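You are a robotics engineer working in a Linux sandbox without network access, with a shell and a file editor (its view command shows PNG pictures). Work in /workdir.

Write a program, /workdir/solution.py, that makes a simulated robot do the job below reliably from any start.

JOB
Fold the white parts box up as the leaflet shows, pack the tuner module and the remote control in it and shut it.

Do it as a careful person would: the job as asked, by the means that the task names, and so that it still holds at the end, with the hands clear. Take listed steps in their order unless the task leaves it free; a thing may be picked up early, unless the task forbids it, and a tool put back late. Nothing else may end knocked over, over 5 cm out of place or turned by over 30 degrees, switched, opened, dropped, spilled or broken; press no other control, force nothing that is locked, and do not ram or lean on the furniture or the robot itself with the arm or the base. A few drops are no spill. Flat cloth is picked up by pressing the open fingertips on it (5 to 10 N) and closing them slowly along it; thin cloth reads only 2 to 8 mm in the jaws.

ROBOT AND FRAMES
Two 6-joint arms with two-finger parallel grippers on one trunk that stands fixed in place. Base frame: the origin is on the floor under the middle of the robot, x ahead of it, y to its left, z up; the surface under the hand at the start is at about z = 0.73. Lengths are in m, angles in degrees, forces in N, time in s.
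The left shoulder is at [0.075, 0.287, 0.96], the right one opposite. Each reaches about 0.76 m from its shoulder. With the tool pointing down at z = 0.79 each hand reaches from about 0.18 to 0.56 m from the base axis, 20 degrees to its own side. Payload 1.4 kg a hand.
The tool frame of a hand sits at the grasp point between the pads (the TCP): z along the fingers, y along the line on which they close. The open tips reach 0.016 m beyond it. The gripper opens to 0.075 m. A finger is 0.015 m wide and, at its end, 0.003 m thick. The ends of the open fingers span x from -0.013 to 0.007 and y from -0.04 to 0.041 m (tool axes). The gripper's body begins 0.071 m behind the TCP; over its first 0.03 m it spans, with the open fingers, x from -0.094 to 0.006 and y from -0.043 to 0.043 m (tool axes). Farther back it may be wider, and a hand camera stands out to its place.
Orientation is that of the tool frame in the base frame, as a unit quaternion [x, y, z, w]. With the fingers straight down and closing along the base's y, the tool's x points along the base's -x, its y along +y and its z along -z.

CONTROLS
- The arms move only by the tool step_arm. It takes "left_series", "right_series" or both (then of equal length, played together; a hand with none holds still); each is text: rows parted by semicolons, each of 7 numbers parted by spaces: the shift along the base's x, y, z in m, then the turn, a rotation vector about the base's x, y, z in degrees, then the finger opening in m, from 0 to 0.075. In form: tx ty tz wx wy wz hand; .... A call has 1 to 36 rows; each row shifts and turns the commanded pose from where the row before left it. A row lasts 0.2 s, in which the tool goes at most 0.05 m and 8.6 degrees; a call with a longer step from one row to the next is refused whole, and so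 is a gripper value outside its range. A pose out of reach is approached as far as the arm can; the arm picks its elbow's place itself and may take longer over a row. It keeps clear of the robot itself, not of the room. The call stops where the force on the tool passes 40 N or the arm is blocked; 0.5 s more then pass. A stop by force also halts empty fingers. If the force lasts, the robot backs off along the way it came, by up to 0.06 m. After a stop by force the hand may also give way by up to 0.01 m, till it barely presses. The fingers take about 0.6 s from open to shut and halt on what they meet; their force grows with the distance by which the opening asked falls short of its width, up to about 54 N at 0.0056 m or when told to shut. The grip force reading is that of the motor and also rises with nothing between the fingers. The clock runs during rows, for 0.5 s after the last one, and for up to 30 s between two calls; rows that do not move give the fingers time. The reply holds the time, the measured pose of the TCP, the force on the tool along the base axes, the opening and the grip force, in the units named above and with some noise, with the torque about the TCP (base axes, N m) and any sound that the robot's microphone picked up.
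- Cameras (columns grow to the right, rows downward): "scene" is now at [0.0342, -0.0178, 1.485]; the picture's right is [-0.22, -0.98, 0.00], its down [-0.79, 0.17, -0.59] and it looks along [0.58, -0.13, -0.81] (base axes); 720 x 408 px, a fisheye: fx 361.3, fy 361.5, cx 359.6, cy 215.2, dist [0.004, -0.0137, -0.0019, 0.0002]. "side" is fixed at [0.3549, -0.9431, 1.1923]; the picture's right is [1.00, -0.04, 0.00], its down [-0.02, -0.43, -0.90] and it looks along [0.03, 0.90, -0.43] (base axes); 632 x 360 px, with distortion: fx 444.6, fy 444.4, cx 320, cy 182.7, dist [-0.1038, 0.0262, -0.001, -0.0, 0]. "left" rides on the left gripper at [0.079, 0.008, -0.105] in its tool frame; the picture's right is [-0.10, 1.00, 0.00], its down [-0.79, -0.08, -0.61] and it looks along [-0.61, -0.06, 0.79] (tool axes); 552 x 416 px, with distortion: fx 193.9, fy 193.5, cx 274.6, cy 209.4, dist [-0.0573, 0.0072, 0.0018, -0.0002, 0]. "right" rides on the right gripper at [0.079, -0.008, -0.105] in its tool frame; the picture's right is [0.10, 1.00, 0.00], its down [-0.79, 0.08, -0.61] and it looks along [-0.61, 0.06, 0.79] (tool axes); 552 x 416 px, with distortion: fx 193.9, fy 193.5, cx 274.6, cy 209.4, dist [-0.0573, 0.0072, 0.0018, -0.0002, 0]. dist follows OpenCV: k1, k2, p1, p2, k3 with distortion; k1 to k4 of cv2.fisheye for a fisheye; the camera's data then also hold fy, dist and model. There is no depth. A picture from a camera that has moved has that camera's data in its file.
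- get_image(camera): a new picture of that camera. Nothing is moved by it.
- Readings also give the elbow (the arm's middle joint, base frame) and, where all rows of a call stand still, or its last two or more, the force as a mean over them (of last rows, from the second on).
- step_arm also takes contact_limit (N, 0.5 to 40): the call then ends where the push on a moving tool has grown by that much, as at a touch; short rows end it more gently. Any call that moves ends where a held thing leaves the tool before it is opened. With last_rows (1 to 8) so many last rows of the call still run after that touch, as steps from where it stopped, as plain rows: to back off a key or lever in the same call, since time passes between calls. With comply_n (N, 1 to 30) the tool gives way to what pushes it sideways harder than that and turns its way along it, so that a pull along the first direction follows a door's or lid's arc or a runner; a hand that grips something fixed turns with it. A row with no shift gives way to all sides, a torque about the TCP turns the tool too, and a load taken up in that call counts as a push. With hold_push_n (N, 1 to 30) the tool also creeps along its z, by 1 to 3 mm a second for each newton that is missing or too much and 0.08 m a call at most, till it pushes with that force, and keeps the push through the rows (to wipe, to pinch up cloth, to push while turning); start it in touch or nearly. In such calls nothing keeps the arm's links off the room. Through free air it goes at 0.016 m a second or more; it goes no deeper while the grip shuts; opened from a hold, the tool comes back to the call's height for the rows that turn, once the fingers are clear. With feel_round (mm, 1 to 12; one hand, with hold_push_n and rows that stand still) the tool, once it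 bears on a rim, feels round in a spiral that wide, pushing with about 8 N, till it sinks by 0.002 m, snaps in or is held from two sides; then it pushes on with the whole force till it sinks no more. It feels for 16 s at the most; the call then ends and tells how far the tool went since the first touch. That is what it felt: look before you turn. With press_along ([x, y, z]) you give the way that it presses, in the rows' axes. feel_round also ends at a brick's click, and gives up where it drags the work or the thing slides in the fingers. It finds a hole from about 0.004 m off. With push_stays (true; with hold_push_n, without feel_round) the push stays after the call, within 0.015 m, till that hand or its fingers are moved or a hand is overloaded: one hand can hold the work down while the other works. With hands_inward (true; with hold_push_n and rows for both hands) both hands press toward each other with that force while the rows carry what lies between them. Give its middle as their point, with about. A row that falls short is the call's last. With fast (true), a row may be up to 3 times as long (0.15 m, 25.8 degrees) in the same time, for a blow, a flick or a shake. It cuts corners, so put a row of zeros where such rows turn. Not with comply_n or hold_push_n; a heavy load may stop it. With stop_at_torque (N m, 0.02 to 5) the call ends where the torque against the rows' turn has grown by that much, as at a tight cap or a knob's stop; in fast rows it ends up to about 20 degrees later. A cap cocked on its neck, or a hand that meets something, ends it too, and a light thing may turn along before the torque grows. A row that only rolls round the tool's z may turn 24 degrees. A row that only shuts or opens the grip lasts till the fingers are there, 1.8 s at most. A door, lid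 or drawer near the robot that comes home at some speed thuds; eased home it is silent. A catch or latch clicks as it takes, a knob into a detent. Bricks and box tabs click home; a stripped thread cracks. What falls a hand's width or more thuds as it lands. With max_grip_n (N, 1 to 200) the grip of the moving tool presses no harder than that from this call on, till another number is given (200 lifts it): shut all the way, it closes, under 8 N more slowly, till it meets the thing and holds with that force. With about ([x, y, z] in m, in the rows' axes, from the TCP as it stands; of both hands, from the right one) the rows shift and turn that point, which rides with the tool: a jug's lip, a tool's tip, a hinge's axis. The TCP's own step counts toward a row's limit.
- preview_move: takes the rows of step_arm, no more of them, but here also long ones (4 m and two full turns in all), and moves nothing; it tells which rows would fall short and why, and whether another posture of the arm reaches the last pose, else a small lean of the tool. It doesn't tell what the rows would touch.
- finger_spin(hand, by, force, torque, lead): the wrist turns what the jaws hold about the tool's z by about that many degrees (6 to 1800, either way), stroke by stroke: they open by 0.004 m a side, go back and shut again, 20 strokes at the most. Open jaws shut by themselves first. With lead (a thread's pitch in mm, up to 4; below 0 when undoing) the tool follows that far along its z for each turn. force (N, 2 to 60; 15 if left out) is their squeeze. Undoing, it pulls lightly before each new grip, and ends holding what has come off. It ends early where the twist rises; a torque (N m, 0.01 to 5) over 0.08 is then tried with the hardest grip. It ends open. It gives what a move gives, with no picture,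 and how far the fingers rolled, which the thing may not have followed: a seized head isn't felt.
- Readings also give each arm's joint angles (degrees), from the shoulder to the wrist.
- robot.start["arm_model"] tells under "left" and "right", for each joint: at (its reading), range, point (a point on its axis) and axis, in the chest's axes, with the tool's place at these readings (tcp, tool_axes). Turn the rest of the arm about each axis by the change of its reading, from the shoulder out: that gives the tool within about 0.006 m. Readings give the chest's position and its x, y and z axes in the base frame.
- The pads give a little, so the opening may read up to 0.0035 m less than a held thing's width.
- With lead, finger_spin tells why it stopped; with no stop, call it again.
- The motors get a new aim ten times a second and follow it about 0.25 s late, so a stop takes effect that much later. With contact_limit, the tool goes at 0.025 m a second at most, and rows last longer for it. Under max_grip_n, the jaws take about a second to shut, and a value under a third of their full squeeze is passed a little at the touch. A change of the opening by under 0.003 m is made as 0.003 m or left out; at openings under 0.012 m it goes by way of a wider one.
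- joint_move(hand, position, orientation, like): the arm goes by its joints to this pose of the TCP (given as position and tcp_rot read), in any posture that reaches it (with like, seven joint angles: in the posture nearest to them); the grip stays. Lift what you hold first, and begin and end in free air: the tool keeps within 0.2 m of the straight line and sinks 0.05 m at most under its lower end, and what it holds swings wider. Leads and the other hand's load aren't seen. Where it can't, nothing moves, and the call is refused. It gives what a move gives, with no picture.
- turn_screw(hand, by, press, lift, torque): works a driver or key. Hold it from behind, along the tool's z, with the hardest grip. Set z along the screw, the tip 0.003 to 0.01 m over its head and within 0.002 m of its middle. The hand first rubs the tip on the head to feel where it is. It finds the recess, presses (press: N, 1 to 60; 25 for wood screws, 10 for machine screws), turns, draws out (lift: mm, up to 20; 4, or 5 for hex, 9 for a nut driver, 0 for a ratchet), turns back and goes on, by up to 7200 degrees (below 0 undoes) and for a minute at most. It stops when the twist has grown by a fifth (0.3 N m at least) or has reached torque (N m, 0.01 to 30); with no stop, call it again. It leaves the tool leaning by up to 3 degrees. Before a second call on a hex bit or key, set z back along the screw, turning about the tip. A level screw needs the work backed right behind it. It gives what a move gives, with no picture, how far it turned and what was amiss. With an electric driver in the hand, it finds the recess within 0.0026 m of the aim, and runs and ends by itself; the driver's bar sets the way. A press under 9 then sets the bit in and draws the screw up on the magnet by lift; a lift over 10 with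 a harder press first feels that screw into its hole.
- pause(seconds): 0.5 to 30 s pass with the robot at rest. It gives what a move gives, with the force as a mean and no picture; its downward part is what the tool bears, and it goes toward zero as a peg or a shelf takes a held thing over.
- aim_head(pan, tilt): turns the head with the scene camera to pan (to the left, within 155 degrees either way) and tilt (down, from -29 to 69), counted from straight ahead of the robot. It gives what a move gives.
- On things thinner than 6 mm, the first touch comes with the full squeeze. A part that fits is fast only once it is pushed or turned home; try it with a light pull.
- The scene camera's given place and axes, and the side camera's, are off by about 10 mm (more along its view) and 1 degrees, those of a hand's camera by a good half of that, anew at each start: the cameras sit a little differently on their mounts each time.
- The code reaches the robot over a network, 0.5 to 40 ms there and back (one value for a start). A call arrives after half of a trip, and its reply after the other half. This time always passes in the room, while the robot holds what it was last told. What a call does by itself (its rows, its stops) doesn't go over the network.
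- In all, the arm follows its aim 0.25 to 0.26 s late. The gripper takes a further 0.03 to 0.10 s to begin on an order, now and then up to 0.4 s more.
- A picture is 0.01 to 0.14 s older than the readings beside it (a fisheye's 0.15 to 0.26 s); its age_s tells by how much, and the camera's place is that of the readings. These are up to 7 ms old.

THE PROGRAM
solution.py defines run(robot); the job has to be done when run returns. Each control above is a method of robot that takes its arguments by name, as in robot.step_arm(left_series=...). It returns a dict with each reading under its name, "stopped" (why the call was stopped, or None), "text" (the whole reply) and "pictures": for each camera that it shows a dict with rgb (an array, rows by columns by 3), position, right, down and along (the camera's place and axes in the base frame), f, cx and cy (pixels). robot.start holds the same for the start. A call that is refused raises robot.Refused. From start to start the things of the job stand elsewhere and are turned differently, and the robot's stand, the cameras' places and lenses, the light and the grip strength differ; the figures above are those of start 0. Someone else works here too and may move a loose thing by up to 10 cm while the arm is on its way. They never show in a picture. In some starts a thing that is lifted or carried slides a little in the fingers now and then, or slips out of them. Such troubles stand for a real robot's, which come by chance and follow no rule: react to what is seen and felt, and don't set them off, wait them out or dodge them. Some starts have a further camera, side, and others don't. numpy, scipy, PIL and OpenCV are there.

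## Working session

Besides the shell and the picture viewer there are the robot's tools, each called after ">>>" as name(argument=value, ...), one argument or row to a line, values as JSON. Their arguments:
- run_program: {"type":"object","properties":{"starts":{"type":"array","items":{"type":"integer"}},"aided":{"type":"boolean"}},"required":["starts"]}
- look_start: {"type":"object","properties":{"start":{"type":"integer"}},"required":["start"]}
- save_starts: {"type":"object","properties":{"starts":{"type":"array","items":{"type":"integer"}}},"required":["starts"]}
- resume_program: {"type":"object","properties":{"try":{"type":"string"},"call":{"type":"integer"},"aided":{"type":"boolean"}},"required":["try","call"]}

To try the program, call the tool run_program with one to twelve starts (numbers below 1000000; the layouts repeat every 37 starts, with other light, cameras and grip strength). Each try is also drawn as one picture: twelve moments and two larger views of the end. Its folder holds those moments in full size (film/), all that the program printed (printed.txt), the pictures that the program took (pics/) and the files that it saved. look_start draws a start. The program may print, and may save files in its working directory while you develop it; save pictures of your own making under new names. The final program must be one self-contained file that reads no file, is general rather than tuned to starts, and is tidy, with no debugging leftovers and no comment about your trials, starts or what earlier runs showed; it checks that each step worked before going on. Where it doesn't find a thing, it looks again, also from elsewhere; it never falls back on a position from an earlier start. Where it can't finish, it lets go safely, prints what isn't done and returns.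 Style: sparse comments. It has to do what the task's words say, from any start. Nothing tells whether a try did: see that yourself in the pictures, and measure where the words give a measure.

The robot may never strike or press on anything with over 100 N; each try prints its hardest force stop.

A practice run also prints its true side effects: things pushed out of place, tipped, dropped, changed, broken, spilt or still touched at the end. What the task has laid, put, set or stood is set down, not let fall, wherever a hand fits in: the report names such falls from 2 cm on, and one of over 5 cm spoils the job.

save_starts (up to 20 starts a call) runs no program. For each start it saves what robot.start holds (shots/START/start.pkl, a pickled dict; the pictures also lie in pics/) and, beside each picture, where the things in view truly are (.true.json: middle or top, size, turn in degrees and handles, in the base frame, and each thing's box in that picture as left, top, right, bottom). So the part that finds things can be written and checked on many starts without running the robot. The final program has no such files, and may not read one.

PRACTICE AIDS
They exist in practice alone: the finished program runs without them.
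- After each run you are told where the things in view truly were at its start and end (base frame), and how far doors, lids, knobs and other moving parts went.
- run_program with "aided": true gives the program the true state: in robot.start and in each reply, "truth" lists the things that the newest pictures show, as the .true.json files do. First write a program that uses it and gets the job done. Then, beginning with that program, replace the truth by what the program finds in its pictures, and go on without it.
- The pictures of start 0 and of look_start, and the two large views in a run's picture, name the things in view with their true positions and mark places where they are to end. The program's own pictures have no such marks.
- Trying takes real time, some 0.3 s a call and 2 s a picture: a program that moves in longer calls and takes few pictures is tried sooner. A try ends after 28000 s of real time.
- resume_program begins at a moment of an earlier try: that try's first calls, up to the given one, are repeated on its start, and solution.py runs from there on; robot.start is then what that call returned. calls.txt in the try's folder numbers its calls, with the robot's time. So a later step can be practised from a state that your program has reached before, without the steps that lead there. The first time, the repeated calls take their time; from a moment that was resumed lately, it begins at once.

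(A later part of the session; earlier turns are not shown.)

```bash
cd /workdir; ls; ls src exp tools; wc -l src/*.py; cat exp/e.py; cat src/i_lid.py
```

```text
dev
exp
pics
runs
shots
solution.py
src
start0
tools
view
exp:
e.py

src:
a_arm.py
b_box.py
c_see.py
d_rig.py
e_plan.py
f_fold.py
g_walls.py
h_pack.py
i_lid.py
z_debug.py

tools:
build.py
crop.py
log.sh
mont.py
plot.py
rect.py
see.py
seeall.py
sheet.py
summ.py
  159 src/a_arm.py
  120 src/b_box.py
  288 src/c_see.py
  221 src/d_rig.py
   95 src/e_plan.py
  196 src/f_fold.py
  180 src/g_walls.py
   53 src/h_pack.py
  115 src/i_lid.py
   94 src/z_debug.py
 1521 total
def run(robot):
    rig = begin(robot, ('046_start7', 382))
    step(lift_lid, rig, [(x, -12, 20) for x in (0, -25, 25)])
    if D.angles['back'] > 25: step(shut_lid, rig)


# ---------------------------------------------------------------- the lid

def lifting(box, key, back, lid, opening=0.0, off=0.0):
    """A wing between the fingers."""
    (wing, slant, side, _), box = key, box.folded({'back': back, 'lid': lid})
    k, s = NAMES.index(wing), corner(wing)[0]
    z = box.R[k] @ (-s * cos(slant), -sin(slant), 0)
    x = box.R[k] @ (-s * sin(slant), cos(slant), 0) * side
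    return Way(box.on(k, vec(s * 117, 215 - slant / 2, CARD / 2)) - z * off, np.c_[x, np.cross(z, x), z], TIP, opening)


def plan_lift(rig, box, spots):
    workers, card = [], box.standing(family('back'))
    for hand, *key in itertools.product(HANDS, ('right wing', 'left wing'), (15, 35, 50), (1, -1), (88, 78, 68, 58)):
        top = key[3]
        states = [(0, 0, 30, 50), (top / 2, 0), (min(top + 18, 88), max(top - 88, -18)), (20, top - 20), (48, top - 48, 30, 70)]
        option = Option(rig, hand, key, [lifting(box, key, *state) for state in states], card, (88 - top) / 30)
        option.limit(Option(rig, hand, key, [lifting(box, key, 0, 0, 30)], box.standing([key[0]])).margin)
        workers.append(option)
    return with_holder(rig, workers, spots, box.folded({'back': 88}).standing(), 12)


def lift_lid(rig, spots):
    """Works both creases of the lid by one wing. Pushed any other way, the lid's soft crease gives alone."""
    margin, worker, holder = plan_lift(rig, rig.box, spots)
    if margin < 0:
        raise Trouble('the lid is out of reach')
    hand, key, top = worker.hand, worker.key, worker.key[3]
    note(rig, None, 'LIFT', hand, key, holder.key, round(margin, 2))  #D

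    def way(*state):
        return lifting(rig.box, key, *state)
    rig.park(hand)
    hold(rig, holder, 12)
    rig.approach(hand, way(rig.box.angles['back'], rig.box.angles['lid'], 30, 70))
    first, upright, last = (rig.box.angles['back'], rig.box.angles['lid']), (min(top + 18, 88), max(top - 88, -18)), (48, min(top - 48, 22))
    rig.go(hand, way(*first, 30, 35), way(*first, 30))
    rig.play({hand: [way(*first)] * 3 + [way(*state) for state in between(first, (top / 2, 0), count=8)]})
    note(rig, hand, 'half')  #D
    rig.play({hand: [way(*state) for state in between((top / 2, 0), (top, 0), upright, count=8)]})
    note(rig, hand, 'upright')  #D
    rig.call('pause', seconds=6)
    rig.play({hand: [way(*state) for state in between(upright, (20, top - 20), count=14)]})
    note(rig, hand, 'bent')  #D
    rig.play({hand: [way(20, top - 20)] * 8 + [way(*state) for state in between((20, top - 20), last, count=7)]
              + [way(*last, 30)] * 3 + line(way(*last, 30), way(*last, 30, 70), 4)})
    note(rig, hand, 'let go')  #D
    rig.belief.doubt(SLOTS['box'], (3, 3, 1.5))
    rig.belief.expect('back', 45, 8)
    rig.belief.expect('lid', 18, 8)
    rig.look(hand)
    release(rig, holder.hand)


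def shutting(box, key, back, lid, reach, lean, push=0.0):
    return nudging(box.folded({'back': back, 'lid': lid}), 'lid', key, 129.7 + reach, lean, 0.0, push)


def stopping(box, key, off=0.0):
    """Shut fingers at the outside of the front wall."""
    return nudging(box, 'front', key, -119, 32).moved(box.way(0, -off))


def plan_lid(rig, box):
    states = [(30, 20, 40, 45), (50, 25, 16, 45), (84, 48, 18, 20), (90, 90, 35, 10, 8), (90, 90, 112, 15, 8)]
    empty = np.zeros((0, 3))
    found = [(-np.inf, -9, None, None)]
    for hand in HANDS:
        workers = [Option(rig, hand, key, [shutting(box, key, *state) for state in states], empty, abs(key[2]) / 60)
                   for key in NUDGES if key[0] == 0]
        stops = [Option(rig, other(hand), key, [stopping(box, key)], empty, abs(key[0]) / 50 + abs(key[2]) / 60) for key in NUDGES]
        found.append(best_pair(workers, stops))
    return max(found, key=lambda f: f[0])[1:]


def shut_lid(rig):
    """Pushes the lid over close to its crease, which brings the back wall up before the wings come down."""
    margin, worker, stop = plan_lid(rig, rig.box)
    if margin < 0:
        raise Trouble('the lid is out of reach')
    hand, key = worker.hand, worker.key
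    note(rig, None, 'LID', hand, key, stop.key, round(margin, 2))  #D

    def way(*state):
        return shutting(rig.box, key, *state)

    def entry(off):
        return way(rig.box.angles['back'], rig.box.angles['lid'], 16, 45).moved(rig.box.way(0, off))
    rig.park(hand)
    rig.approach(stop.hand, stopping(rig.box, stop.key, 15).moved(Z * 50))
    rig.go(stop.hand, stopping(rig.box, stop.key, 10), stopping(rig.box, stop.key, 3), stopping(rig.box, stop.key))
    rig.approach(hand, entry(90))
    rig.go(hand, entry(40), entry(20), entry(10), entry(3))
    note(rig, hand, 'under')  #D
    back, lid = rig.box.angles['back'], rig.box.angles['lid']
    states = [(back, lid, 16, 45, 0), (max(back, 60), max(lid, 30), 16, 42, 0.5), (72, max(lid, 38), 16, 30, 1),
              (84, max(lid, 46), 18, 20, 1.5), (90, 55, 21, 15, 2), (90, 65, 25, 12, 2), (90, 78, 29, 10, 2.5), (90, 90, 33, 10, 3),
              (90, 90, 35, 10, 8), (90, 90, 112, 15, 3), (90, 90, 112, 15, 8)]
    for a, b in zip(states, states[1:]):
        rig.play({hand: [way(*state) for state in between(a, b, count=4)]})
        note(rig, hand, fmt(b))  #D
        if b[1] in (55, 78): rig.picture('scene')  #D
    rig.call('pause', seconds=10)
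    note(rig, hand, 'waited')  #D
    for lid in (90, 86, 80, 70, 55):
        rig.go(hand, way(90, lid, 116, 15), way(90, lid, 116, 15), way(90, lid, 116, 15))
        note(rig, hand, 'back to', lid)  #D
    release(rig, hand)
    note(rig, hand, 'released')  #D
    rig.belief.expect('back', 89, 3)
    rig.belief.expect('lid', 88, 7)
    rig.park()
    rig.picture('scene')  #D
```

```bash
cd /workdir; cat src/a_arm.py src/b_box.py
```

```text
"""Folds the parts box, packs the tuner module and the remote control in it and shuts it.

Lengths are in mm, angles in degrees, forces in N. The box frame has its origin under the middle
of the base, X toward the right side, Y toward the lid and Z up.
"""
import copy
import itertools
import re

import cv2
import numpy as np
from numpy.linalg import norm
from scipy.ndimage import map_coordinates
from scipy.optimize import least_squares
from scipy.spatial.distance import cdist
from scipy.spatial.transform import Rotation

HANDS = ('left', 'right')
TABLE = 730.0
X, Y, Z = np.eye(3)
ZERO = np.zeros(3)


class Trouble(Exception):
    pass


def vec(*v):
    return np.array(v, float)


def sin(a):
    return np.sin(np.radians(a))


def cos(a):
    return np.cos(np.radians(a))


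def rot(v):
    return cv2.Rodrigues(np.radians(v))[0]


def rotvec(R):
    return Rotation.from_matrix(R).as_rotvec(degrees=True)


def azimuth(v):
    return np.degrees(np.arctan2(v[1], v[0]))


def wrap(a):
    return (a + 180) % 360 - 180


def dot(a, b):
    return (a * b).sum(-1)


def other(hand):
    return HANDS[hand == 'left']


# ---------------------------------------------------------------- arms

LOW = vec(-148, -88, 2, -88, 2, -118)
HIGH = vec(173, 118, 175, 88, 178, 118)
STIFFNESS = np.radians(vec(80, 80, 80, 10, 10, 10)) * 1000
FRICTION = vec(0.27, 0.78, 0.5, 0.33, 0.43, 0.42)
DOWN = np.diag([-1.0, 1, -1])
OPEN = 75.0
TIP = vec(0, 0, 15)


def chain(hand, q):
    """Points on the six joint axes, the axes, and the pose of the tool."""
    s = 1 if hand == 'right' else -1
    root = vec(60, -s * 300, 960)
    R = rot(Z * s * q[0])
    pitch = R[:, 1]
    points = [root, root + R @ (20, 0, 0)]
    for turn, link in zip(q[1:4], ((0, 0, 264), (-60, 0, 245), (0, 0, 74))):
        R = R @ rot(Y * turn)
        points.append(points[-1] + R @ link)
    sway = R[:, 0] * s
    R = R @ rot(X * s * (q[4] - 90)) @ rot(Z * s * q[5])
    axes = [Z * s, pitch, pitch, pitch, sway, R[:, 2] * s]
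    return np.array(points + points[-1:]), np.array(axes), points[-1] + R @ (44, 0, 166), R


def forward(hand, q):
    return chain(hand, q)[2:]


def inverse(hand, p, R):
    s = 1 if hand == 'right' else -1
    cross = p - R @ (44, 0, 166) - (60, -s * 300, 960)
    yaw = azimuth(cross)
    L = rot(-Z * yaw) @ R
    pitch = azimuth((L[2, 2], L[0, 2])) % 360
    out, up = np.hypot(*cross[:2]) - 20 - 74 * sin(pitch), cross[2] - 74 * cos(pitch)
    fore = np.hypot(245, 60)
    c = (out ** 2 + up ** 2 - 264 ** 2 - fore ** 2) / (2 * 264 * fore)
    if abs(c) > 1:
        return None
    bend = np.degrees(np.arccos(c))
    shoulder = azimuth((up, out)) - azimuth((264 + fore * c, fore * sin(bend)))
    elbow = bend + azimuth((245, 60))
    sway = np.degrees(np.arcsin(np.clip(-L[1, 2], -1, 1)))
    return vec(s * yaw, shoulder, elbow, pitch - shoulder - elbow, 90 + s * sway, s * azimuth((L[1, 1], L[1, 0])))


def jacobian(hand, q, tip=ZERO):
    points, axes, p, R = chain(hand, q)
    return np.c_[np.cross(axes, p + R @ tip - points), axes].T


def hand_shape():
    """Balls that cover a gripper: place, radius, and which finger they ride on. The camera comes last."""
    balls = []
    for z, r, xs in ((11, 4, (2, -2)), (3, 5, (1, -7)), (-8, 7, (0, -10, -17)), (-22, 9, (-2, -16, -29)),
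                     (-40, 11, (-4, -24, -44)), (-58, 13, (-7, -30, -55, -78))):
        balls += [(x, s * r * 0.8, z, r, s) for x in xs for s in (1, -1)]
    balls += [(x, y, -76, 14, 0) for x in (-8, -44, -80) for y in (-32, 0, 32)]
    balls += [(-44, 0, z, 35, 0) for z in (-105, -135, -165)] + [(-86, 0, -98, 17, 0)]
    balls += [(x, 0, -122, 10, 0) for x in (5, 25, 45, 65)] + [(88, 0, -119, 24, 0)]
    return np.array(balls, float)


HAND = hand_shape()
BARE = len(HAND) - 5


def hand_balls(p, R, opening):
    return np.c_[p + (HAND[:, :3] + np.outer(HAND[:, 4], Y * opening / 2)) @ R.T, HAND[:, 3]]


def arm_balls(hand, q, opening):
    """The hand, then five balls on the upper arm, then the forearm and the wrist."""
    (_, shoulder, elbow, wrist, cross, _), axes, p, R = chain(hand, q)
    u = np.linspace(0, 1, 7)[:, None]
    root = elbow + rot(axes[1] * (q[1] + q[2])) @ (np.cross(axes[1], Z) * -60 + Z * 30)
    motor = cross - np.outer((40, 68), axes[4] * axes[0][2])
    links = np.r_[shoulder + (elbow - shoulder) * u[2:], root + (wrist - root) * u, motor]
    return np.r_[hand_balls(p, R, opening), np.c_[links, [42] * 5 + [52, 54, 54, 48, 40, 38, 48, 35, 40]]]


def gap(a, b):
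    return (cdist(a[:, :3], b[:, :3]) - a[:, 3:] - b[:, 3]).min()


def chest_gap(balls):
    ahead, off = balls[:, 0] - 180, np.maximum(820 - balls[:, 2], balls[:, 2] - 890)
    return (np.hypot(np.maximum(ahead, 0), np.maximum(off, 0)) - balls[:, 3]).min()


def attitude(camera, toward=0, tilt=0):
    """Fingers down, the camera's side toward one azimuth and the hand's top tilted toward another."""
    return rot(rot(Z * toward) @ Y * tilt) @ rot(Z * (camera + 180)) @ DOWN


# ---------------------------------------------------------------- the box

CARD = 3.0


def cut_blank():
    """For each panel: its parent, a point on its crease, the crease's axis and its outline when flat."""
    panels = {}

    def add(name, parent, pivot, axis, corners):
        c = np.array(corners, float)
        if np.sum(c[:, 0] * np.roll(c[:, 1], -1) - c[:, 1] * np.roll(c[:, 0], -1)) < 0:
            c = c[::-1]
        panels[name] = (parent, vec(*pivot, CARD / 2), axis, c)

    def both(half):
        return half + [(-x, y) for x, y in half[::-1]]

    add('base', None, (0, 0), X, both([(96.5, -71.5), (96.5, 71.5)]))
    add('front', 'base', (0, -71.5), -X, both([(96.5, -129.6), (96.5, -71.5)]))
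    add('top', 'front', (0, -129.6), -X, both([(94, -136.4), (94, -129.6)]))
    add('inner', 'top', (0, -136.4), -X,
        both([(37, -193), (37, -195.7), (68, -195.7), (68, -193), (91.1, -193), (94, -136.4)]))
    add('back', 'base', (0, 71.5), X, both([(96.5, 71.5), (96.5, 129.7)]))
    add('lid', 'back', (0, 129.7), X, both([(92, 129.7), (92, 262.6)]))
    add('flap', 'lid', (0, 262.6), X, both([(87.6, 262.6), (75.6, 312.2)]))
    ear = np.array([(99.2, 68.3), (152.8, 68.3), (152.8, 108), (142.6, 128.4), (99.2, 128.4)])
    wing = np.array([(92, 134.3), (106, 140.1), (116.4, 148.8), (130, 167.2), (142.1, 190.9), (142.1, 236.4),
                     (92, 256.4)])
    side = np.array([(96.5, -68.3), (154.7, -68.3), (154.7, 68.3), (96.5, 68.3)])
    for s, tag in ((1, 'right '), (-1, 'left ')):
        add(tag + 'side', 'base', (s * 96.5, 0), -Y * s, side * (s, 1))
        add(tag + 'front ear', tag + 'side', (s * 126, -68.3), -X, ear * (s, -1))
        add(tag + 'back ear', tag + 'side', (s * 126, 68.3), X, ear * (s, 1))
        add(tag + 'wing', 'lid', (s * 92, 213), -Y * s, wing * (s, 1))
    return panels


PANELS = cut_blank()
NAMES = list(PANELS)


def family(name):
    """A panel and all that hang on it."""
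    found = [name]
    for child, (parent, *_) in PANELS.items():
        if parent in found:
            found.append(child)
    return found


def within(corners, points):
    (x0, y0), (x1, y1) = corners.T[:, :, None], np.roll(corners, -1, 0).T[:, :, None]
    x, y = points[:, 0], points[:, 1]
    return (((y0 > y) != (y1 > y)) & (x < x0 + (x1 - x0) * (y - y0) / (y1 - y0 + 1e-9))).sum(0) % 2 == 1


def sample_blank():
    rim, fill = [], []
    grid = np.array(list(itertools.product(range(-160, 161, 10), range(-200, 320, 10))), float)
    for k, (*_, corners) in enumerate(PANELS.values()):
        fill += [(*p, CARD / 2, k) for p in grid[within(corners, grid)]]
        for a, b in zip(corners, np.roll(corners, -1, 0)):
            count = round(norm(b - a) / 6)
            out = np.cross((*(b - a), 0), Z) / norm(b - a)
            rim += [(*(a + (b - a) * (i + 0.5) / count), CARD / 2, *out, k) for i in range(count)]
    rim = np.array(rim)
    cut = ~np.any([within(panel[3], rim[:, :3] + rim[:, 3:6]) for panel in PANELS.values()], 0)
    fill = np.r_[fill, rim[:, [0, 1, 2, 6]]]
    return rim[:, :3], rim[:, 3:6], rim[:, 6].astype(int), cut, fill[:, :3], fill[:, 3].astype(int)


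RIM, RIM_OUT, RIM_PANEL, RIM_CUT, FILL, FILL_PANEL = sample_blank()
HANGS = np.array([[child in family(name) for name in NAMES[1:]] for child in NAMES])


class Shape:
    """The box at some place in the base frame, with its creases at some angles."""

    def __init__(self, x, y, yaw, angles):
        self.origin, self.yaw, self.axes, self.angles = vec(x, y, TABLE), yaw, rot(Z * yaw), dict(angles)
        R, t = [self.axes], [self.origin]
        for name in NAMES[1:]:
            parent, pivot, axis, _ = PANELS[name]
            k, turn = NAMES.index(parent), rot(axis * angles.get(name, 0.0))
            R.append(R[k] @ turn)
            t.append(R[k] @ (pivot - turn @ pivot) + t[k])
        self.R, self.t = np.array(R), np.array(t)

    def folded(self, angles):
        return Shape(*self.origin[:2], self.yaw, {**self.angles, **angles})

    def point(self, x, y, z=0.0):
        return self.origin + self.axes @ (x, y, z)

    def way(self, x, y, z=0.0):
        return self.axes @ (x, y, z)

    def on(self, panel, points):
        return np.einsum('...ij,...j->...i', self.R[panel], points) + self.t[panel]

    def cloud(self, without=()):
        keep = ~np.isin(FILL_PANEL, [NAMES.index(name) for name in without])
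        return self.on(FILL_PANEL[keep], FILL[keep])

    def standing(self, without=()):
        points = self.cloud(without)
        return points[points[:, 2] > TABLE + 6]

    def hits(self, eye, rays):
        """For each panel and ray, how far the ray goes to meet it."""
        far = np.full((len(NAMES), len(rays)), np.inf)
        for k, name in enumerate(NAMES):
            e, d = (eye - self.t[k]) @ self.R[k], rays @ self.R[k]
            t = (CARD / 2 - e[2]) / (d[:, 2] + 1e-12)
            hit = (t > 0) & within(PANELS[name][3], e + d * t[:, None])
            far[k, hit] = t[hit]
        return far
```

```bash
cd /workdir; cat src/d_rig.py src/e_plan.py src/z_debug.py
```

```text
# ---------------------------------------------------------------- moving

class Way:
    """The pose of a point that rides on the tool, the opening, and the force and torque to exert there."""

    def __init__(self, p, R, tip=ZERO, opening=OPEN, force=ZERO, torque=ZERO):
        self.p, self.R, self.tip, self.opening, self.force, self.torque = p, R, tip, opening, force, torque

    def but(self, **changes):
        return Way(**{**vars(self), **changes})

    def moved(self, shift):
        return self.but(p=self.p + shift)

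    def at(self, tip):
        shift = self.R @ (tip - self.tip)
        return self.but(p=self.p + shift, tip=tip, torque=self.torque - np.cross(shift, self.force))


def line(a, b, count=None):
    a = a.at(b.tip)
    turn = rotvec(b.R @ a.R.T)
    count = count or int(max(norm(b.p - a.p) / 30, norm(turn) / 7, norm(b.force - a.force) / 4)) + 1
    return [b.but(p=a.p + (b.p - a.p) * t, R=rot(turn * t) @ a.R, force=a.force + (b.force - a.force) * t,
                  torque=a.torque + (b.torque - a.torque) * t) for t in np.arange(1, count + 1) / count]


def through(*ways):
    return [way for a, b in zip(ways, ways[1:]) for way in line(a, b)]


def raised(hand, q, height):
    """The posture with the wrist lifted till the hand is above this height."""
    q, pitch = q.copy(), q[1:4].sum()
    for _ in range(8):
        points, axes, p, R = chain(hand, q)
        balls = hand_balls(p, R, OPEN)
        short = np.clip(height - (balls[:, 2] - balls[:, 3]).min(), 0, 40)
        if short < 1:
            break
        moves = np.radians(np.cross(axes[1], points[3] - points[1:3]))
        q[1:3] += np.linalg.solve([moves @ np.cross(axes[1], Z), moves[:, 2]], [0, short])
        q[2] = max(q[2], 25)
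        q[3] = np.clip(pitch - q[1] - q[2], LOW[3] + 4, HIGH[3] - 4)
    return q


class Arm:
    """The joints are springs with friction, so each command lies beyond its aim by the load and the friction."""

    def __init__(self, hand, belief, reply):
        self.hand, self.belief = hand, belief
        self.read(reply)
        self.command, self.way = self.pose, Way(*self.pose)
        self.park = inverse(hand, vec(300, 340 if hand == 'left' else -340, 940), DOWN)

    def read(self, reply):
        self.pose = (vec(*reply[self.hand + '_position']) * 1000,
                     Rotation.from_quat(reply[self.hand + '_tcp_rot']).as_matrix())
        self.q, self.width = inverse(self.hand, *self.pose), reply[self.hand + '_grip_width'] * 1000

    @property
    def error(self):
        return self.belief.x[SLOTS[self.hand]]

    def here(self):
        return Way(*forward(self.hand, self.q + self.error), opening=self.way.opening).at(self.way.tip)

    def balls(self):
        return arm_balls(self.hand, self.q + self.error, self.width)

    def joints(self, way):
        q = inverse(self.hand, way.p - way.R @ way.tip, way.R)
        return None if q is None else q - self.error

    def strain(self, q, way):
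        if not (way.force.any() or way.torque.any()):
            return 0
        return jacobian(self.hand, q, way.tip).T @ np.r_[way.force, way.torque] / STIFFNESS

    def commands(self, ways):
        last, drag = self.q, np.clip((inverse(self.hand, *self.command) - self.q) / FRICTION, -1, 1)
        for way in ways:
            q = self.joints(way)
            if q is None or (q < LOW).any() or (q > HIGH).any():
                raise Trouble(f'the {self.hand} hand does not reach its aim')
            last, drag = q, np.clip(drag + (q - last) / 0.1, -1, 1)
            yield forward(self.hand, np.clip(q + FRICTION * drag + self.strain(q, way), LOW + 0.5, HIGH - 0.5))

    def route(self, goal, height):
        """Up, across by the joints, and down."""
        first, last = self.q + self.error, self.joints(goal) + self.error
        a, b = raised(self.hand, first, height), raised(self.hand, last, height)
        across = [raised(self.hand, q, height) for q in np.linspace(a, b, int(abs(b - a).max() / 3) + 2)[1:]]
        ways = [self.here().at(ZERO)]
        for k, q in enumerate([*np.linspace(first, a, 8), *across, *np.linspace(b, last, 8)]):
            way = Way(*forward(self.hand, q), opening=self.way.opening if k < 8 else goal.opening)
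            if norm(way.p - ways[-1].p) > 24 or norm(rotvec(way.R @ ways[-1].R.T)) > 4.5:
                ways.append(way)
        return ways[1:] + [goal]


class Rig:
    def __init__(self, robot):
        self.robot, self.reply, self.carrying, self.heard = robot, robot.start, None, ''
        self.belief = Belief({hand: fit_mount(robot.start['pictures'][hand], hand) for hand in HANDS})
        self.arms = {hand: Arm(hand, self.belief, robot.start) for hand in HANDS}

    @property
    def box(self):
        return self.belief.shape()

    def call(self, control, **arguments):
        try:
            reply = getattr(self.robot, control)(**arguments)
        except self.robot.Refused as refusal:
            raise Trouble(f'{control} was refused: {refusal}') from None
        if 'left_position' in reply:
            self.reply = reply
            self.heard += ''.join(re.findall('heard:.*', reply['text']))
            for arm in self.arms.values():
                arm.read(reply)
        return reply

    def attempt(self, paths, **options):
        """Plays the ways of one or both hands. Returns why they were cut short, if they were, and what is left."""
        count = max(map(len, paths.values()))
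        paths = {hand: list(ways) + [ways[-1]] * (count - len(ways)) for hand, ways in paths.items()}
        poses = {hand: [self.arms[hand].command, *self.arms[hand].commands(ways)] for hand, ways in paths.items()}
        rows, aims, stop, reached = {hand: [] for hand in paths}, [], None, count - 1
        for k in range(count):
            steps = {hand: (p[k + 1][0] - p[k][0], rotvec(p[k + 1][1] @ p[k][1].T)) for hand, p in poses.items()}
            parts = int(max(max(norm(shift) / 48, norm(turn) / 8.4) for shift, turn in steps.values())) + 1
            aims += [k] * parts
            for hand, (shift, turn) in steps.items():
                row = *shift / parts / 1000, *turn / parts, np.clip(paths[hand][k].opening, 0, OPEN) / 1000
                rows[hand] += [' '.join(f'{v:.6f}' for v in row)] * parts
        for i in range(0, len(aims), 36):
            reply = self.call('step_arm', **{hand + '_series': ';'.join(rows[hand][i:i + 36]) for hand in rows}, **options)
            stop = reply['stopped'] or 'out of reach' in reply['text'] and 'out of reach'
            if stop:
                row = re.search(r'row (\d+)', stop)
                reached = aims[min(i + (int(row[1]) - 1 if row else 0), len(aims) - 1)]
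                break
        for hand in paths:
            arm = self.arms[hand]
            arm.command, arm.way = poses[hand][-1], paths[hand][-1]
            if stop:
                arm.way = arm.here().but(opening=arm.width)
        if stop == 'out of reach':
            for hand in paths:
                self.rest(hand)
        elif stop:
            for arm in self.arms.values():
                arm.command = arm.pose
        return stop, {hand: ways[reached:] for hand, ways in paths.items()}

    def play(self, paths, **options):
        """Card that springs off the pads is reported as a lost load. With nothing carried, the move goes on."""
        for _ in range(5):
            stop, paths = self.attempt(paths, **options)
            if not stop:
                return
            if 'left the tool' not in stop or self.carrying:
                break
            for hand, arm in self.arms.items():
                if arm.way.force.any():
                    self.attempt({hand: line(arm.way.but(force=ZERO), arm.way)})
        raise Trouble(f'a move was cut short: {stop}')

    def go(self, hand, *ways, **options):
        self.play({hand: through(self.arms[hand].way, *ways)}, **options)

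    def rest(self, hand):
        """Ties the command to the pose that the arm has, as rows only ever add to it."""
        arm = self.arms[hand]
        p, R = arm.pose
        self.call('joint_move', hand=hand, position=list(p / 1000), orientation=list(Rotation.from_matrix(R).as_quat()),
                  like=list(self.reply[hand + '_joint angles']))
        arm.command, arm.way = (p, R), arm.here()

    def travel(self, goals):
        """Takes hands over the box to these ways, or to their parking places where there is none."""
        height, paths = max(self.box.cloud()[:, 2].max(), TABLE + 55) + 30, {}
        for hand, goal in goals.items():
            arm = self.arms[hand]
            goal = goal or Way(*forward(hand, arm.park + arm.error))
            if abs(arm.joints(goal) - arm.q).max() > 2 or abs(goal.opening - arm.way.opening) > 1:
                paths[hand] = arm.route(goal, height)
        if paths:
            self.play(paths)

    def park(self, *hands):
        self.travel(dict.fromkeys(hands or HANDS))

    def picture(self, name):
        return Camera(self.call('get_image', camera=name)['pictures'][name])

    def blockers(self, name):
        return np.concatenate([np.delete(arm.balls(), np.s_[BARE:len(HAND)], 0) if hand == name
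                               else arm.balls() * (1, 1, 1, 1.2) for hand, arm in self.arms.items()])

    def glance(self, name, **options):
        q = self.arms[name].q if name in HANDS else None
        found = self.belief.update(name, self.picture(name), q, self.blockers(name), **options)
        for arm in self.arms.values():
            if not arm.way.force.any():
                arm.way = arm.here()
        return found

    def look(self, hand):
        """Brings the belief up to date by the camera of a hand that is in free air."""
        self.rest(hand)
        if not self.glance(hand):
            raise Trouble('the box is not where it was')

    def approach(self, hand, way):
        self.travel({hand: way})
        self.look(hand)


# ---------------------------------------------------------------- choosing postures

class Option:
    """One way to do a step: the room that the arm takes for it, and its least margin (1 is ample)."""

    def __init__(self, rig, hand, key, ways, card, cost=0.0, passing=()):
        self.hand, self.key, self.cost = hand, key, cost
        self.margin, rooms = 1.2, []
        arm, upper = rig.arms[hand], np.s_[len(HAND):len(HAND) + 5]
        for way in ways:
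            q = arm.joints(way)
            if q is None:
                self.margin = -9
                break
            aim = q + arm.strain(q, way)
            self.limit((np.minimum(q, aim) - LOW) / 10, (HIGH - np.maximum(q, aim)) / 10, (min(q[2], aim[2]) - 30) / 20)
            if self.margin < 0:
                self.margin -= 1
                break
            balls = arm_balls(hand, q + arm.error, way.opening)
            gripper = balls[:len(HAND)]
            self.limit(chest_gap(np.delete(balls, upper, 0)) / 20,
                       (rig.belief.table[1] + 0.35 * (balls[:, 2] - TABLE) - balls[:, 0] - balls[:, 3]) / 15,
                       (gripper[:, 2] - gripper[:, 3] - TABLE - 3)[HAND[:, 2] < -30] / 10)
            if len(card):
                self.limit((cdist(gripper[:, :3], card).min(1) - gripper[:, 3]) / 12)
            rooms.append(balls)
            if way.force.any():
                # The robot keeps its commanded pose clear of itself, and takes a far one for being blocked.
                rooms.append(np.delete(arm_balls(hand, aim, way.opening), np.s_[BARE:upper.stop], 0))
                (p, R), (far, turned) = forward(hand, q), forward(hand, aim)
                stretch = max(norm(far - p) / 130, norm(rotvec(turned @ R.T)) / 23.5)
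                self.limit(chest_gap(rooms[-1]) / 20, ((1.7 if way in passing else 1) - stretch) / 0.2)
        self.room = np.concatenate(rooms) if self.margin > -1 else None

    def limit(self, *margins):
        self.margin = min(self.margin, *map(np.min, margins))

    @property
    def worth(self):
        return 3 * min(self.margin, 1) - self.cost


def best(options):
    return max(options, key=lambda option: option.worth)


def best_pair(workers, holders):
    """The worth and margin of the best two options that keep the arms apart, and the two."""
    workers, holders = (sorted((o for o in options if o.margin > -1), key=lambda o: -o.worth)
                        for options in (workers, holders))
    found = (-np.inf, -9, None, None)
    for a in workers:
        for b in holders:
            if min(a.worth - b.cost, b.worth - a.cost) > found[0]:
                margin = min(a.margin, b.margin, gap(a.room, b.room) / 25, 1)
                found = max(found, (3 * margin - a.cost - b.cost, margin, a, b), key=lambda f: f[0])
    return found


def holding(box, key, push=0.0):
    """Shut fingers that press on a spot of the box."""
    spot, toward, tilt, camera = key
    return Way(box.point(*spot), attitude(toward + camera, toward, tilt), TIP, 0.0, -Z * push)


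def holders(rig, hand, spots, card, push=18):
    box, side = rig.box, 1 if hand == 'left' else -1
    keys = itertools.product(spots, side * vec(50, 90, 130), (10, 25, 40), (0, -45, 45, -90, 90))
    return [Option(rig, hand, key, [holding(box, key, push)], card, key[2] / 100 + spots.index(key[0]) * 0.03) for key in keys]


def with_holder(rig, workers, spots, card, push=18):
    """The best of these options together with a hold by the other hand."""
    found = [(-np.inf, -9, None, None)]
    for hand in HANDS:
        own = [option for option in workers if option.hand == hand and option.margin > 0]
        if own:
            found.append(best_pair(own, holders(rig, other(hand), spots, card, push)))
    return max(found, key=lambda f: f[0])[1:]


def hold(rig, option, push=18):
    hand, key = option.hand, option.key
    rig.approach(hand, holding(rig.box, key).moved(Z * 75))
    way = holding(rig.box, key)
    rig.go(hand, way.moved(Z * 6), way.moved(Z * 2), way, way.but(force=-Z * push))


def release(rig, hand):
    way = rig.arms[hand].way.but(force=ZERO, torque=ZERO)
    up = -way.R[:, 2]
    rig.go(hand, way, way.moved(Z * 8), way.moved(Z * 8 + up * 70))


# ================================================================ debugging
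import os, pickle, sys, time
np.set_printoptions(precision=1, suppress=True, linewidth=200)
TRUE = {'front wall': 'front', 'wall top': 'top', 'inner wall': 'inner', 'back wall': 'back', 'lid flap': 'flap',
        'right lid wing': 'right wing', 'left lid wing': 'left wing'}
class D: calls = 0; angles = {}; pose = None; things = {}; shown = {}; cheat = True; tilt = 0; t0 = time.time(); z = 0
def short(n): return ''.join(w[0].upper() for w in n.split()[:-1]) + n.split()[-1]
def fmt(v, d=0): return ' '.join('%.*f' % (d, x) for x in v)
def take(reply):
    for t in reply.get('truth') or []:
        n = t['name'][16:]; n = TRUE.get(n, n)
        if t['name'] == 'white parts box': D.pose = vec(t['centre'][0] * 1000, t['centre'][1] * 1000, t['yaw']); D.tilt = t['tilt']; D.z = t['centre'][2] * 1000 - 731
        elif t['name'].startswith('white parts box') and 'now' in t: D.angles[n] = t['now']
        else: D.things[t['name']] = t
def note(rig, hand, *words):
    out = [D.calls, *words]
    if hand:
        a = rig.arms[hand]; b = rig.box; w = a.here(); J = jacobian(hand, a.q, a.way.tip)[:3]; W = 1 / (FRICTION * STIFFNESS + 30)
        F = np.linalg.lstsq(np.r_[J.T * W[:, None], np.eye(3) / 20], np.r_[STIFFNESS * (inverse(hand, *a.command) - a.q) * W, ZERO], rcond=None)[0]
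        out += ['|', hand[0], 'tip', fmt((w.p - b.origin) @ b.axes), 'err', fmt((w.p - a.way.p) @ b.axes), 'F', fmt(F @ b.axes), 'g %.1f' % a.width]
        if rig.arms[other(hand)].way.force.any() and rig.reply[other(hand) + '_force'][2] < 9: out += ['HOLD', rig.reply[other(hand) + '_force'][2]]
    ch = {n: v for n, v in D.angles.items() if abs(v - D.shown.get(n, 0)) > 1.5}; D.shown.update(ch)
    out += ['|', *('%s %.0f' % (short(n), v) for n, v in ch.items())]
    if D.pose is not None:
        d = D.pose - D.shown.get('pose', D.pose); d[2] = wrap(d[2])
        if abs(d).max() > 2 or D.tilt > 1.5: out += ['| box moved', fmt(d), 'tilt %.0f' % D.tilt]
        if abs(d).max() > 2 or 'pose' not in D.shown: D.shown['pose'] = D.pose
    print(*out)
def save(rig):
    os.makedirs('st', exist_ok=True)
    pickle.dump(({k: v for k, v in vars(rig).items() if k not in ('robot', 'reply')}, {k: v for k, v in vars(D).items() if k[0] != '_'}), open('st/%d.pkl' % D.calls, 'wb'))
_call, _attempt, _rest, _glance, _picture = Rig.call, Rig.attempt, Rig.rest, Rig.glance, Rig.picture
def call(rig, control, **kw):
    r = _call(rig, control, **kw); D.calls += 1; take(r)
    extra = [l[:170] for l in r['text'].split('\n') if 'left_position' in r and not l.startswith(('left_', 'right_', 'time', 'chest', 'head', 'left joints', 'right joints', 'stops so far'))]
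    if extra: print('  ', D.calls, '>>', extra, [fmt(r[h + '_force']) for h in HANDS] if r['stopped'] else '')
    return r
def attempt(rig, *a, **k): r = _attempt(rig, *a, **k); save(rig); return r
def rest(rig, hand): _rest(rig, hand); save(rig)
def picture(rig, name):
    cam = _picture(rig, name); c = copy.copy(cam); del c.red, c.blue, c.grey, c.light, c.warmth
    pickle.dump(dict(cam=c, name=name, q={h: a.q for h, a in rig.arms.items()}, width={h: a.width for h, a in rig.arms.items()}, belief=rig.belief, balls=rig.blockers(name), angles=dict(D.angles), pose=D.pose, things=D.things), open('p_%03d_%s.pkl' % (D.calls, name), 'wb'))
    D.last = cam; return cam
def cheat(rig, sigma=2):
    B = rig.belief; i = np.arange(18, 21); B.P[i], B.P[:, i] = 0, 0; B.x[i] = D.pose; B.P[i, i] = np.square([sigma, sigma, sigma / 3])
    for n, v in D.angles.items(): B.expect(n, v, 2 if v > 2 else 0.3)
def glance(rig, name, **kw):
    before = copy.deepcopy((rig.belief.x, rig.belief.P)); found = _glance(rig, name, **kw)
    if D.pose is None: return found
    d = rig.belief.x[18:21] - D.pose; d[2] = wrap(d[2]); A = rig.box.angles
    fresh = [TRUE.get(t['name'][16:], t['name'][16:]) for t in rig.reply.get('truth') or []]
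    bad = {short(n): '%.0f/%.0f' % (A[n], v) for n, v in D.angles.items() if abs(A[n] - v) > 4 and n not in ('top', 'inner')}
    if abs(A['top'] + A['inner'] - D.angles.get('top', 0) - D.angles.get('inner', 0)) > 5: bad['roll'] = '%.0f+%.0f' % (A['top'], A['inner'])
    if not found or bad or abs(d[:2]).max() > 9 or abs(d[2]) > 4:
        print('  ', D.calls, 'VISION', name, found, '%.2f' % rig.belief.share, fmt(d, 1), bad)
        if D.cheat:
            rig.belief.x, rig.belief.P = before; cheat(rig); q = rig.arms[name].q if name in HANDS else None
            rig.belief.update(name, D.last, q, rig.blockers(name)); found = True
            for arm in rig.arms.values():
                if not arm.way.force.any(): arm.way = arm.here()
    return found
Rig.call, Rig.attempt, Rig.rest, Rig.glance, Rig.picture = call, attempt, rest, glance, picture
class Loader(pickle.Unpickler):
    def find_class(self, module, name): return globals()[name] if name in ('Belief', 'Arm', 'Way', 'Camera', 'Option', 'Thing', 'Shape') else super().find_class(module, name)
def load(f): return Loader(open(f, 'rb')).load()
def begin(robot, state=None):
    sys.stdout = open('log.txt', 'w', buffering=1)
    import types; sys.modules.setdefault(Rig.__module__, types.SimpleNamespace(**globals()))
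    if not state:
        take(robot.start); return Rig(robot)
    rig = Rig.__new__(Rig); rig.carrying = None; rig.heard = ''; a, d = load('/workdir/runs/%s/st/%d.pkl' % state); vars(rig).update(a)
    for k, v in d.items(): setattr(D, k, v)
    rig.robot, rig.reply = robot, robot.start; take(robot.start)
    for arm in rig.arms.values(): arm.read(robot.start)
    return rig

def overlay(cam, shape, balls, scale=2):
    e = Outline(cam, shape, balls, (180, 570)); off, found = e.measure(cam, 2); im = cv2.resize(cam.rgb[..., ::-1], None, fx=scale, fy=scale, interpolation=cv2.INTER_CUBIC).copy()
    for p, o, f in zip(e.at, off, found): cv2.circle(im, tuple(np.round((p + 0.5) * scale - 0.5).astype(int).tolist()), 1, (0, 200, 0) if f and abs(o) < 1.2 else (255, 100, 0) if f else (0, 0, 255), -1)
    return im

def true_thing(name):
    t = Thing(name, *{'tuner module': (84, 17, -20), 'remote control': (120, 16, 35)}[name]); T = D.things[name]
    t.p, t.yaw = vec(T['centre'][0] * 1000, T['centre'][1] * 1000, TABLE), T['yaw'] + 90
    return t
def step(f, rig, *a):
    try: f(rig, *a)
    except Trouble as e:
        print('TROUBLE', e)
        for h in sorted(HANDS, key=lambda h: rig.arms[h].way.force[2] < -10):
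            try: release(rig, h); rig.rest(h); rig.park(h)
            except Trouble as e: print('TROUBLE again', e)
```

>>> resume_program(
  try="046_start7",
  call=382,
  aided=true,
)

```text
start 7: the program ran to its end; ended at 815 s after 16 calls; force stops 0; side effects: none; picture: runs/051_start7/film.png
truly, at the start (base frame, m): white parts box middle [0.389, 0.016, 0.731], turned 176.0 degrees; tuner module middle [0.52, 0.301, 0.738], turned 4.0 degrees; white parts box inside top [0.389, 0.014, 0.733], turned 176.0 degrees; remote control middle [0.381, -0.438, 0.738], turned 114.0 degrees; white parts box right front ear middle [0.271, 0.122, 0.731], turned to -0.0 degrees (shut 90.0, open 0.0); white parts box front wall middle [0.396, 0.116, 0.731], turned to -0.0 degrees (shut 90.0, open 0.0); white parts box right side middle [0.263, 0.025, 0.731], turned to -0.0 degrees (shut 90.0, open 0.0); white parts box wall top middle [0.398, 0.149, 0.731], turned to -0.0 degrees (shut 90.0, open 0.0); white parts box inner wall middle [0.401, 0.181, 0.731], turned to -0.0 degrees (shut 90.0, open 0.0); white parts box right lid wing middle [0.261, -0.175, 0.731], turned to 0.0 degrees (shut 90.0, open 0.0); white parts box right back ear middle [0.257, -0.072, 0.731], turned to 0.0 degrees (shut 90.0, open 0.0); white parts box lid middle [0.375, -0.18, 0.731], turned to -0.0 degrees (shut 90.0, open 0.0); white parts box back wall middle [0.381, -0.085, 0.731], turned to -0.0 degrees (shut 90.0, open 0.0); white parts box lid flap middle [0.368, -0.27, 0.731], turned to -0.0 degrees (shut 90.0, open 0.0); white parts box left front ear middle [0.521, 0.104, 0.731], turned to -0.0 degrees (shut 90.0, open 0.0); white parts box left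 side middle [0.514, 0.007, 0.731], turned to 0.0 degrees (shut 90.0, open 0.0)
truly, at the end (base frame, m): white parts box middle [0.389, 0.021, 0.731], turned 175.0 degrees; tuner module middle [0.381, 0.041, 0.741], turned 85.0 degrees; white parts box inside top [0.389, 0.019, 0.733], turned 175.0 degrees; remote control middle [0.389, -0.016, 0.741], turned 85.0 degrees; white parts box wall top middle [0.395, 0.089, 0.79], turned to 79.6 degrees (shut 90.0, open 0.0); white parts box inner wall middle [0.395, 0.085, 0.762], turned to 99.5 degrees (shut 90.0, open 0.0); white parts box front wall middle [0.395, 0.092, 0.761], turned to 89.6 degrees (shut 90.0, open 0.0); white parts box left side middle [0.486, 0.013, 0.761], turned to 88.6 degrees (shut 90.0, open 0.0); white parts box right front ear middle [0.328, 0.095, 0.761], turned to 89.6 degrees (shut 90.0, open 0.0); white parts box right lid wing middle [0.287, -0.143, 0.809], turned to 99.6 degrees (shut 90.0, open 0.0); white parts box left back ear middle [0.451, -0.055, 0.761], turned to 86.5 degrees (shut 90.0, open 0.0); white parts box right side middle [0.293, 0.029, 0.761], turned to 89.6 degrees (shut 90.0, open 0.0); white parts box lid flap middle [0.371, -0.198, 0.842], turned to 102.9 degrees (shut 90.0, open 0.0); white parts box right back ear middle [0.316, -0.043, 0.761], turned to 86.3 degrees (shut 90.0, open 0.0); white parts box lid middle [0.374, -0.16, 0.789], turned to 11.7 degrees (shut 90.0, open 0.0); white parts box back wall middle [0.381, -0.078, 0.742], turned to 21.4 degrees (shut 90.0, open 0.0)
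truly, parts that move: white parts box right front ear turns from 90 (shut) to 0 (open) degrees: -0 at the start, -0 to 89.6 on the way, 89.6 at the end; white parts box front wall turns from 90 (shut) to 0 (open) degrees: -0 at the start, -0 to 89.6 on the way, 89.6 at the end; white parts box right side turns from 90 (shut) to 0 (open) degrees: -0 at the start, -0 to 89.6 on the way, 89.6 at the end; white parts box wall top turns from 90 (shut) to 0 (open) degrees: -0 at the start, -0 to 79.6 on the way, 79.6 at the end; white parts box inner wall turns from 90 (shut) to 0 (open) degrees: -0 at the start, -0 to 99.5 on the way, 99.5 at the end; white parts box right lid wing turns from 90 (shut) to 0 (open) degrees: 0 at the start, 0 to 100.6 on the way, 99.6 at the end; white parts box right back ear turns from 90 (shut) to 0 (open) degrees: 0 at the start, 0 to 87.4 on the way, 86.3 at the end; white parts box lid turns from 90 (shut) to 0 (open) degrees: -0 at the start, -0 to 33.2 on the way, 11.7 at the end
```

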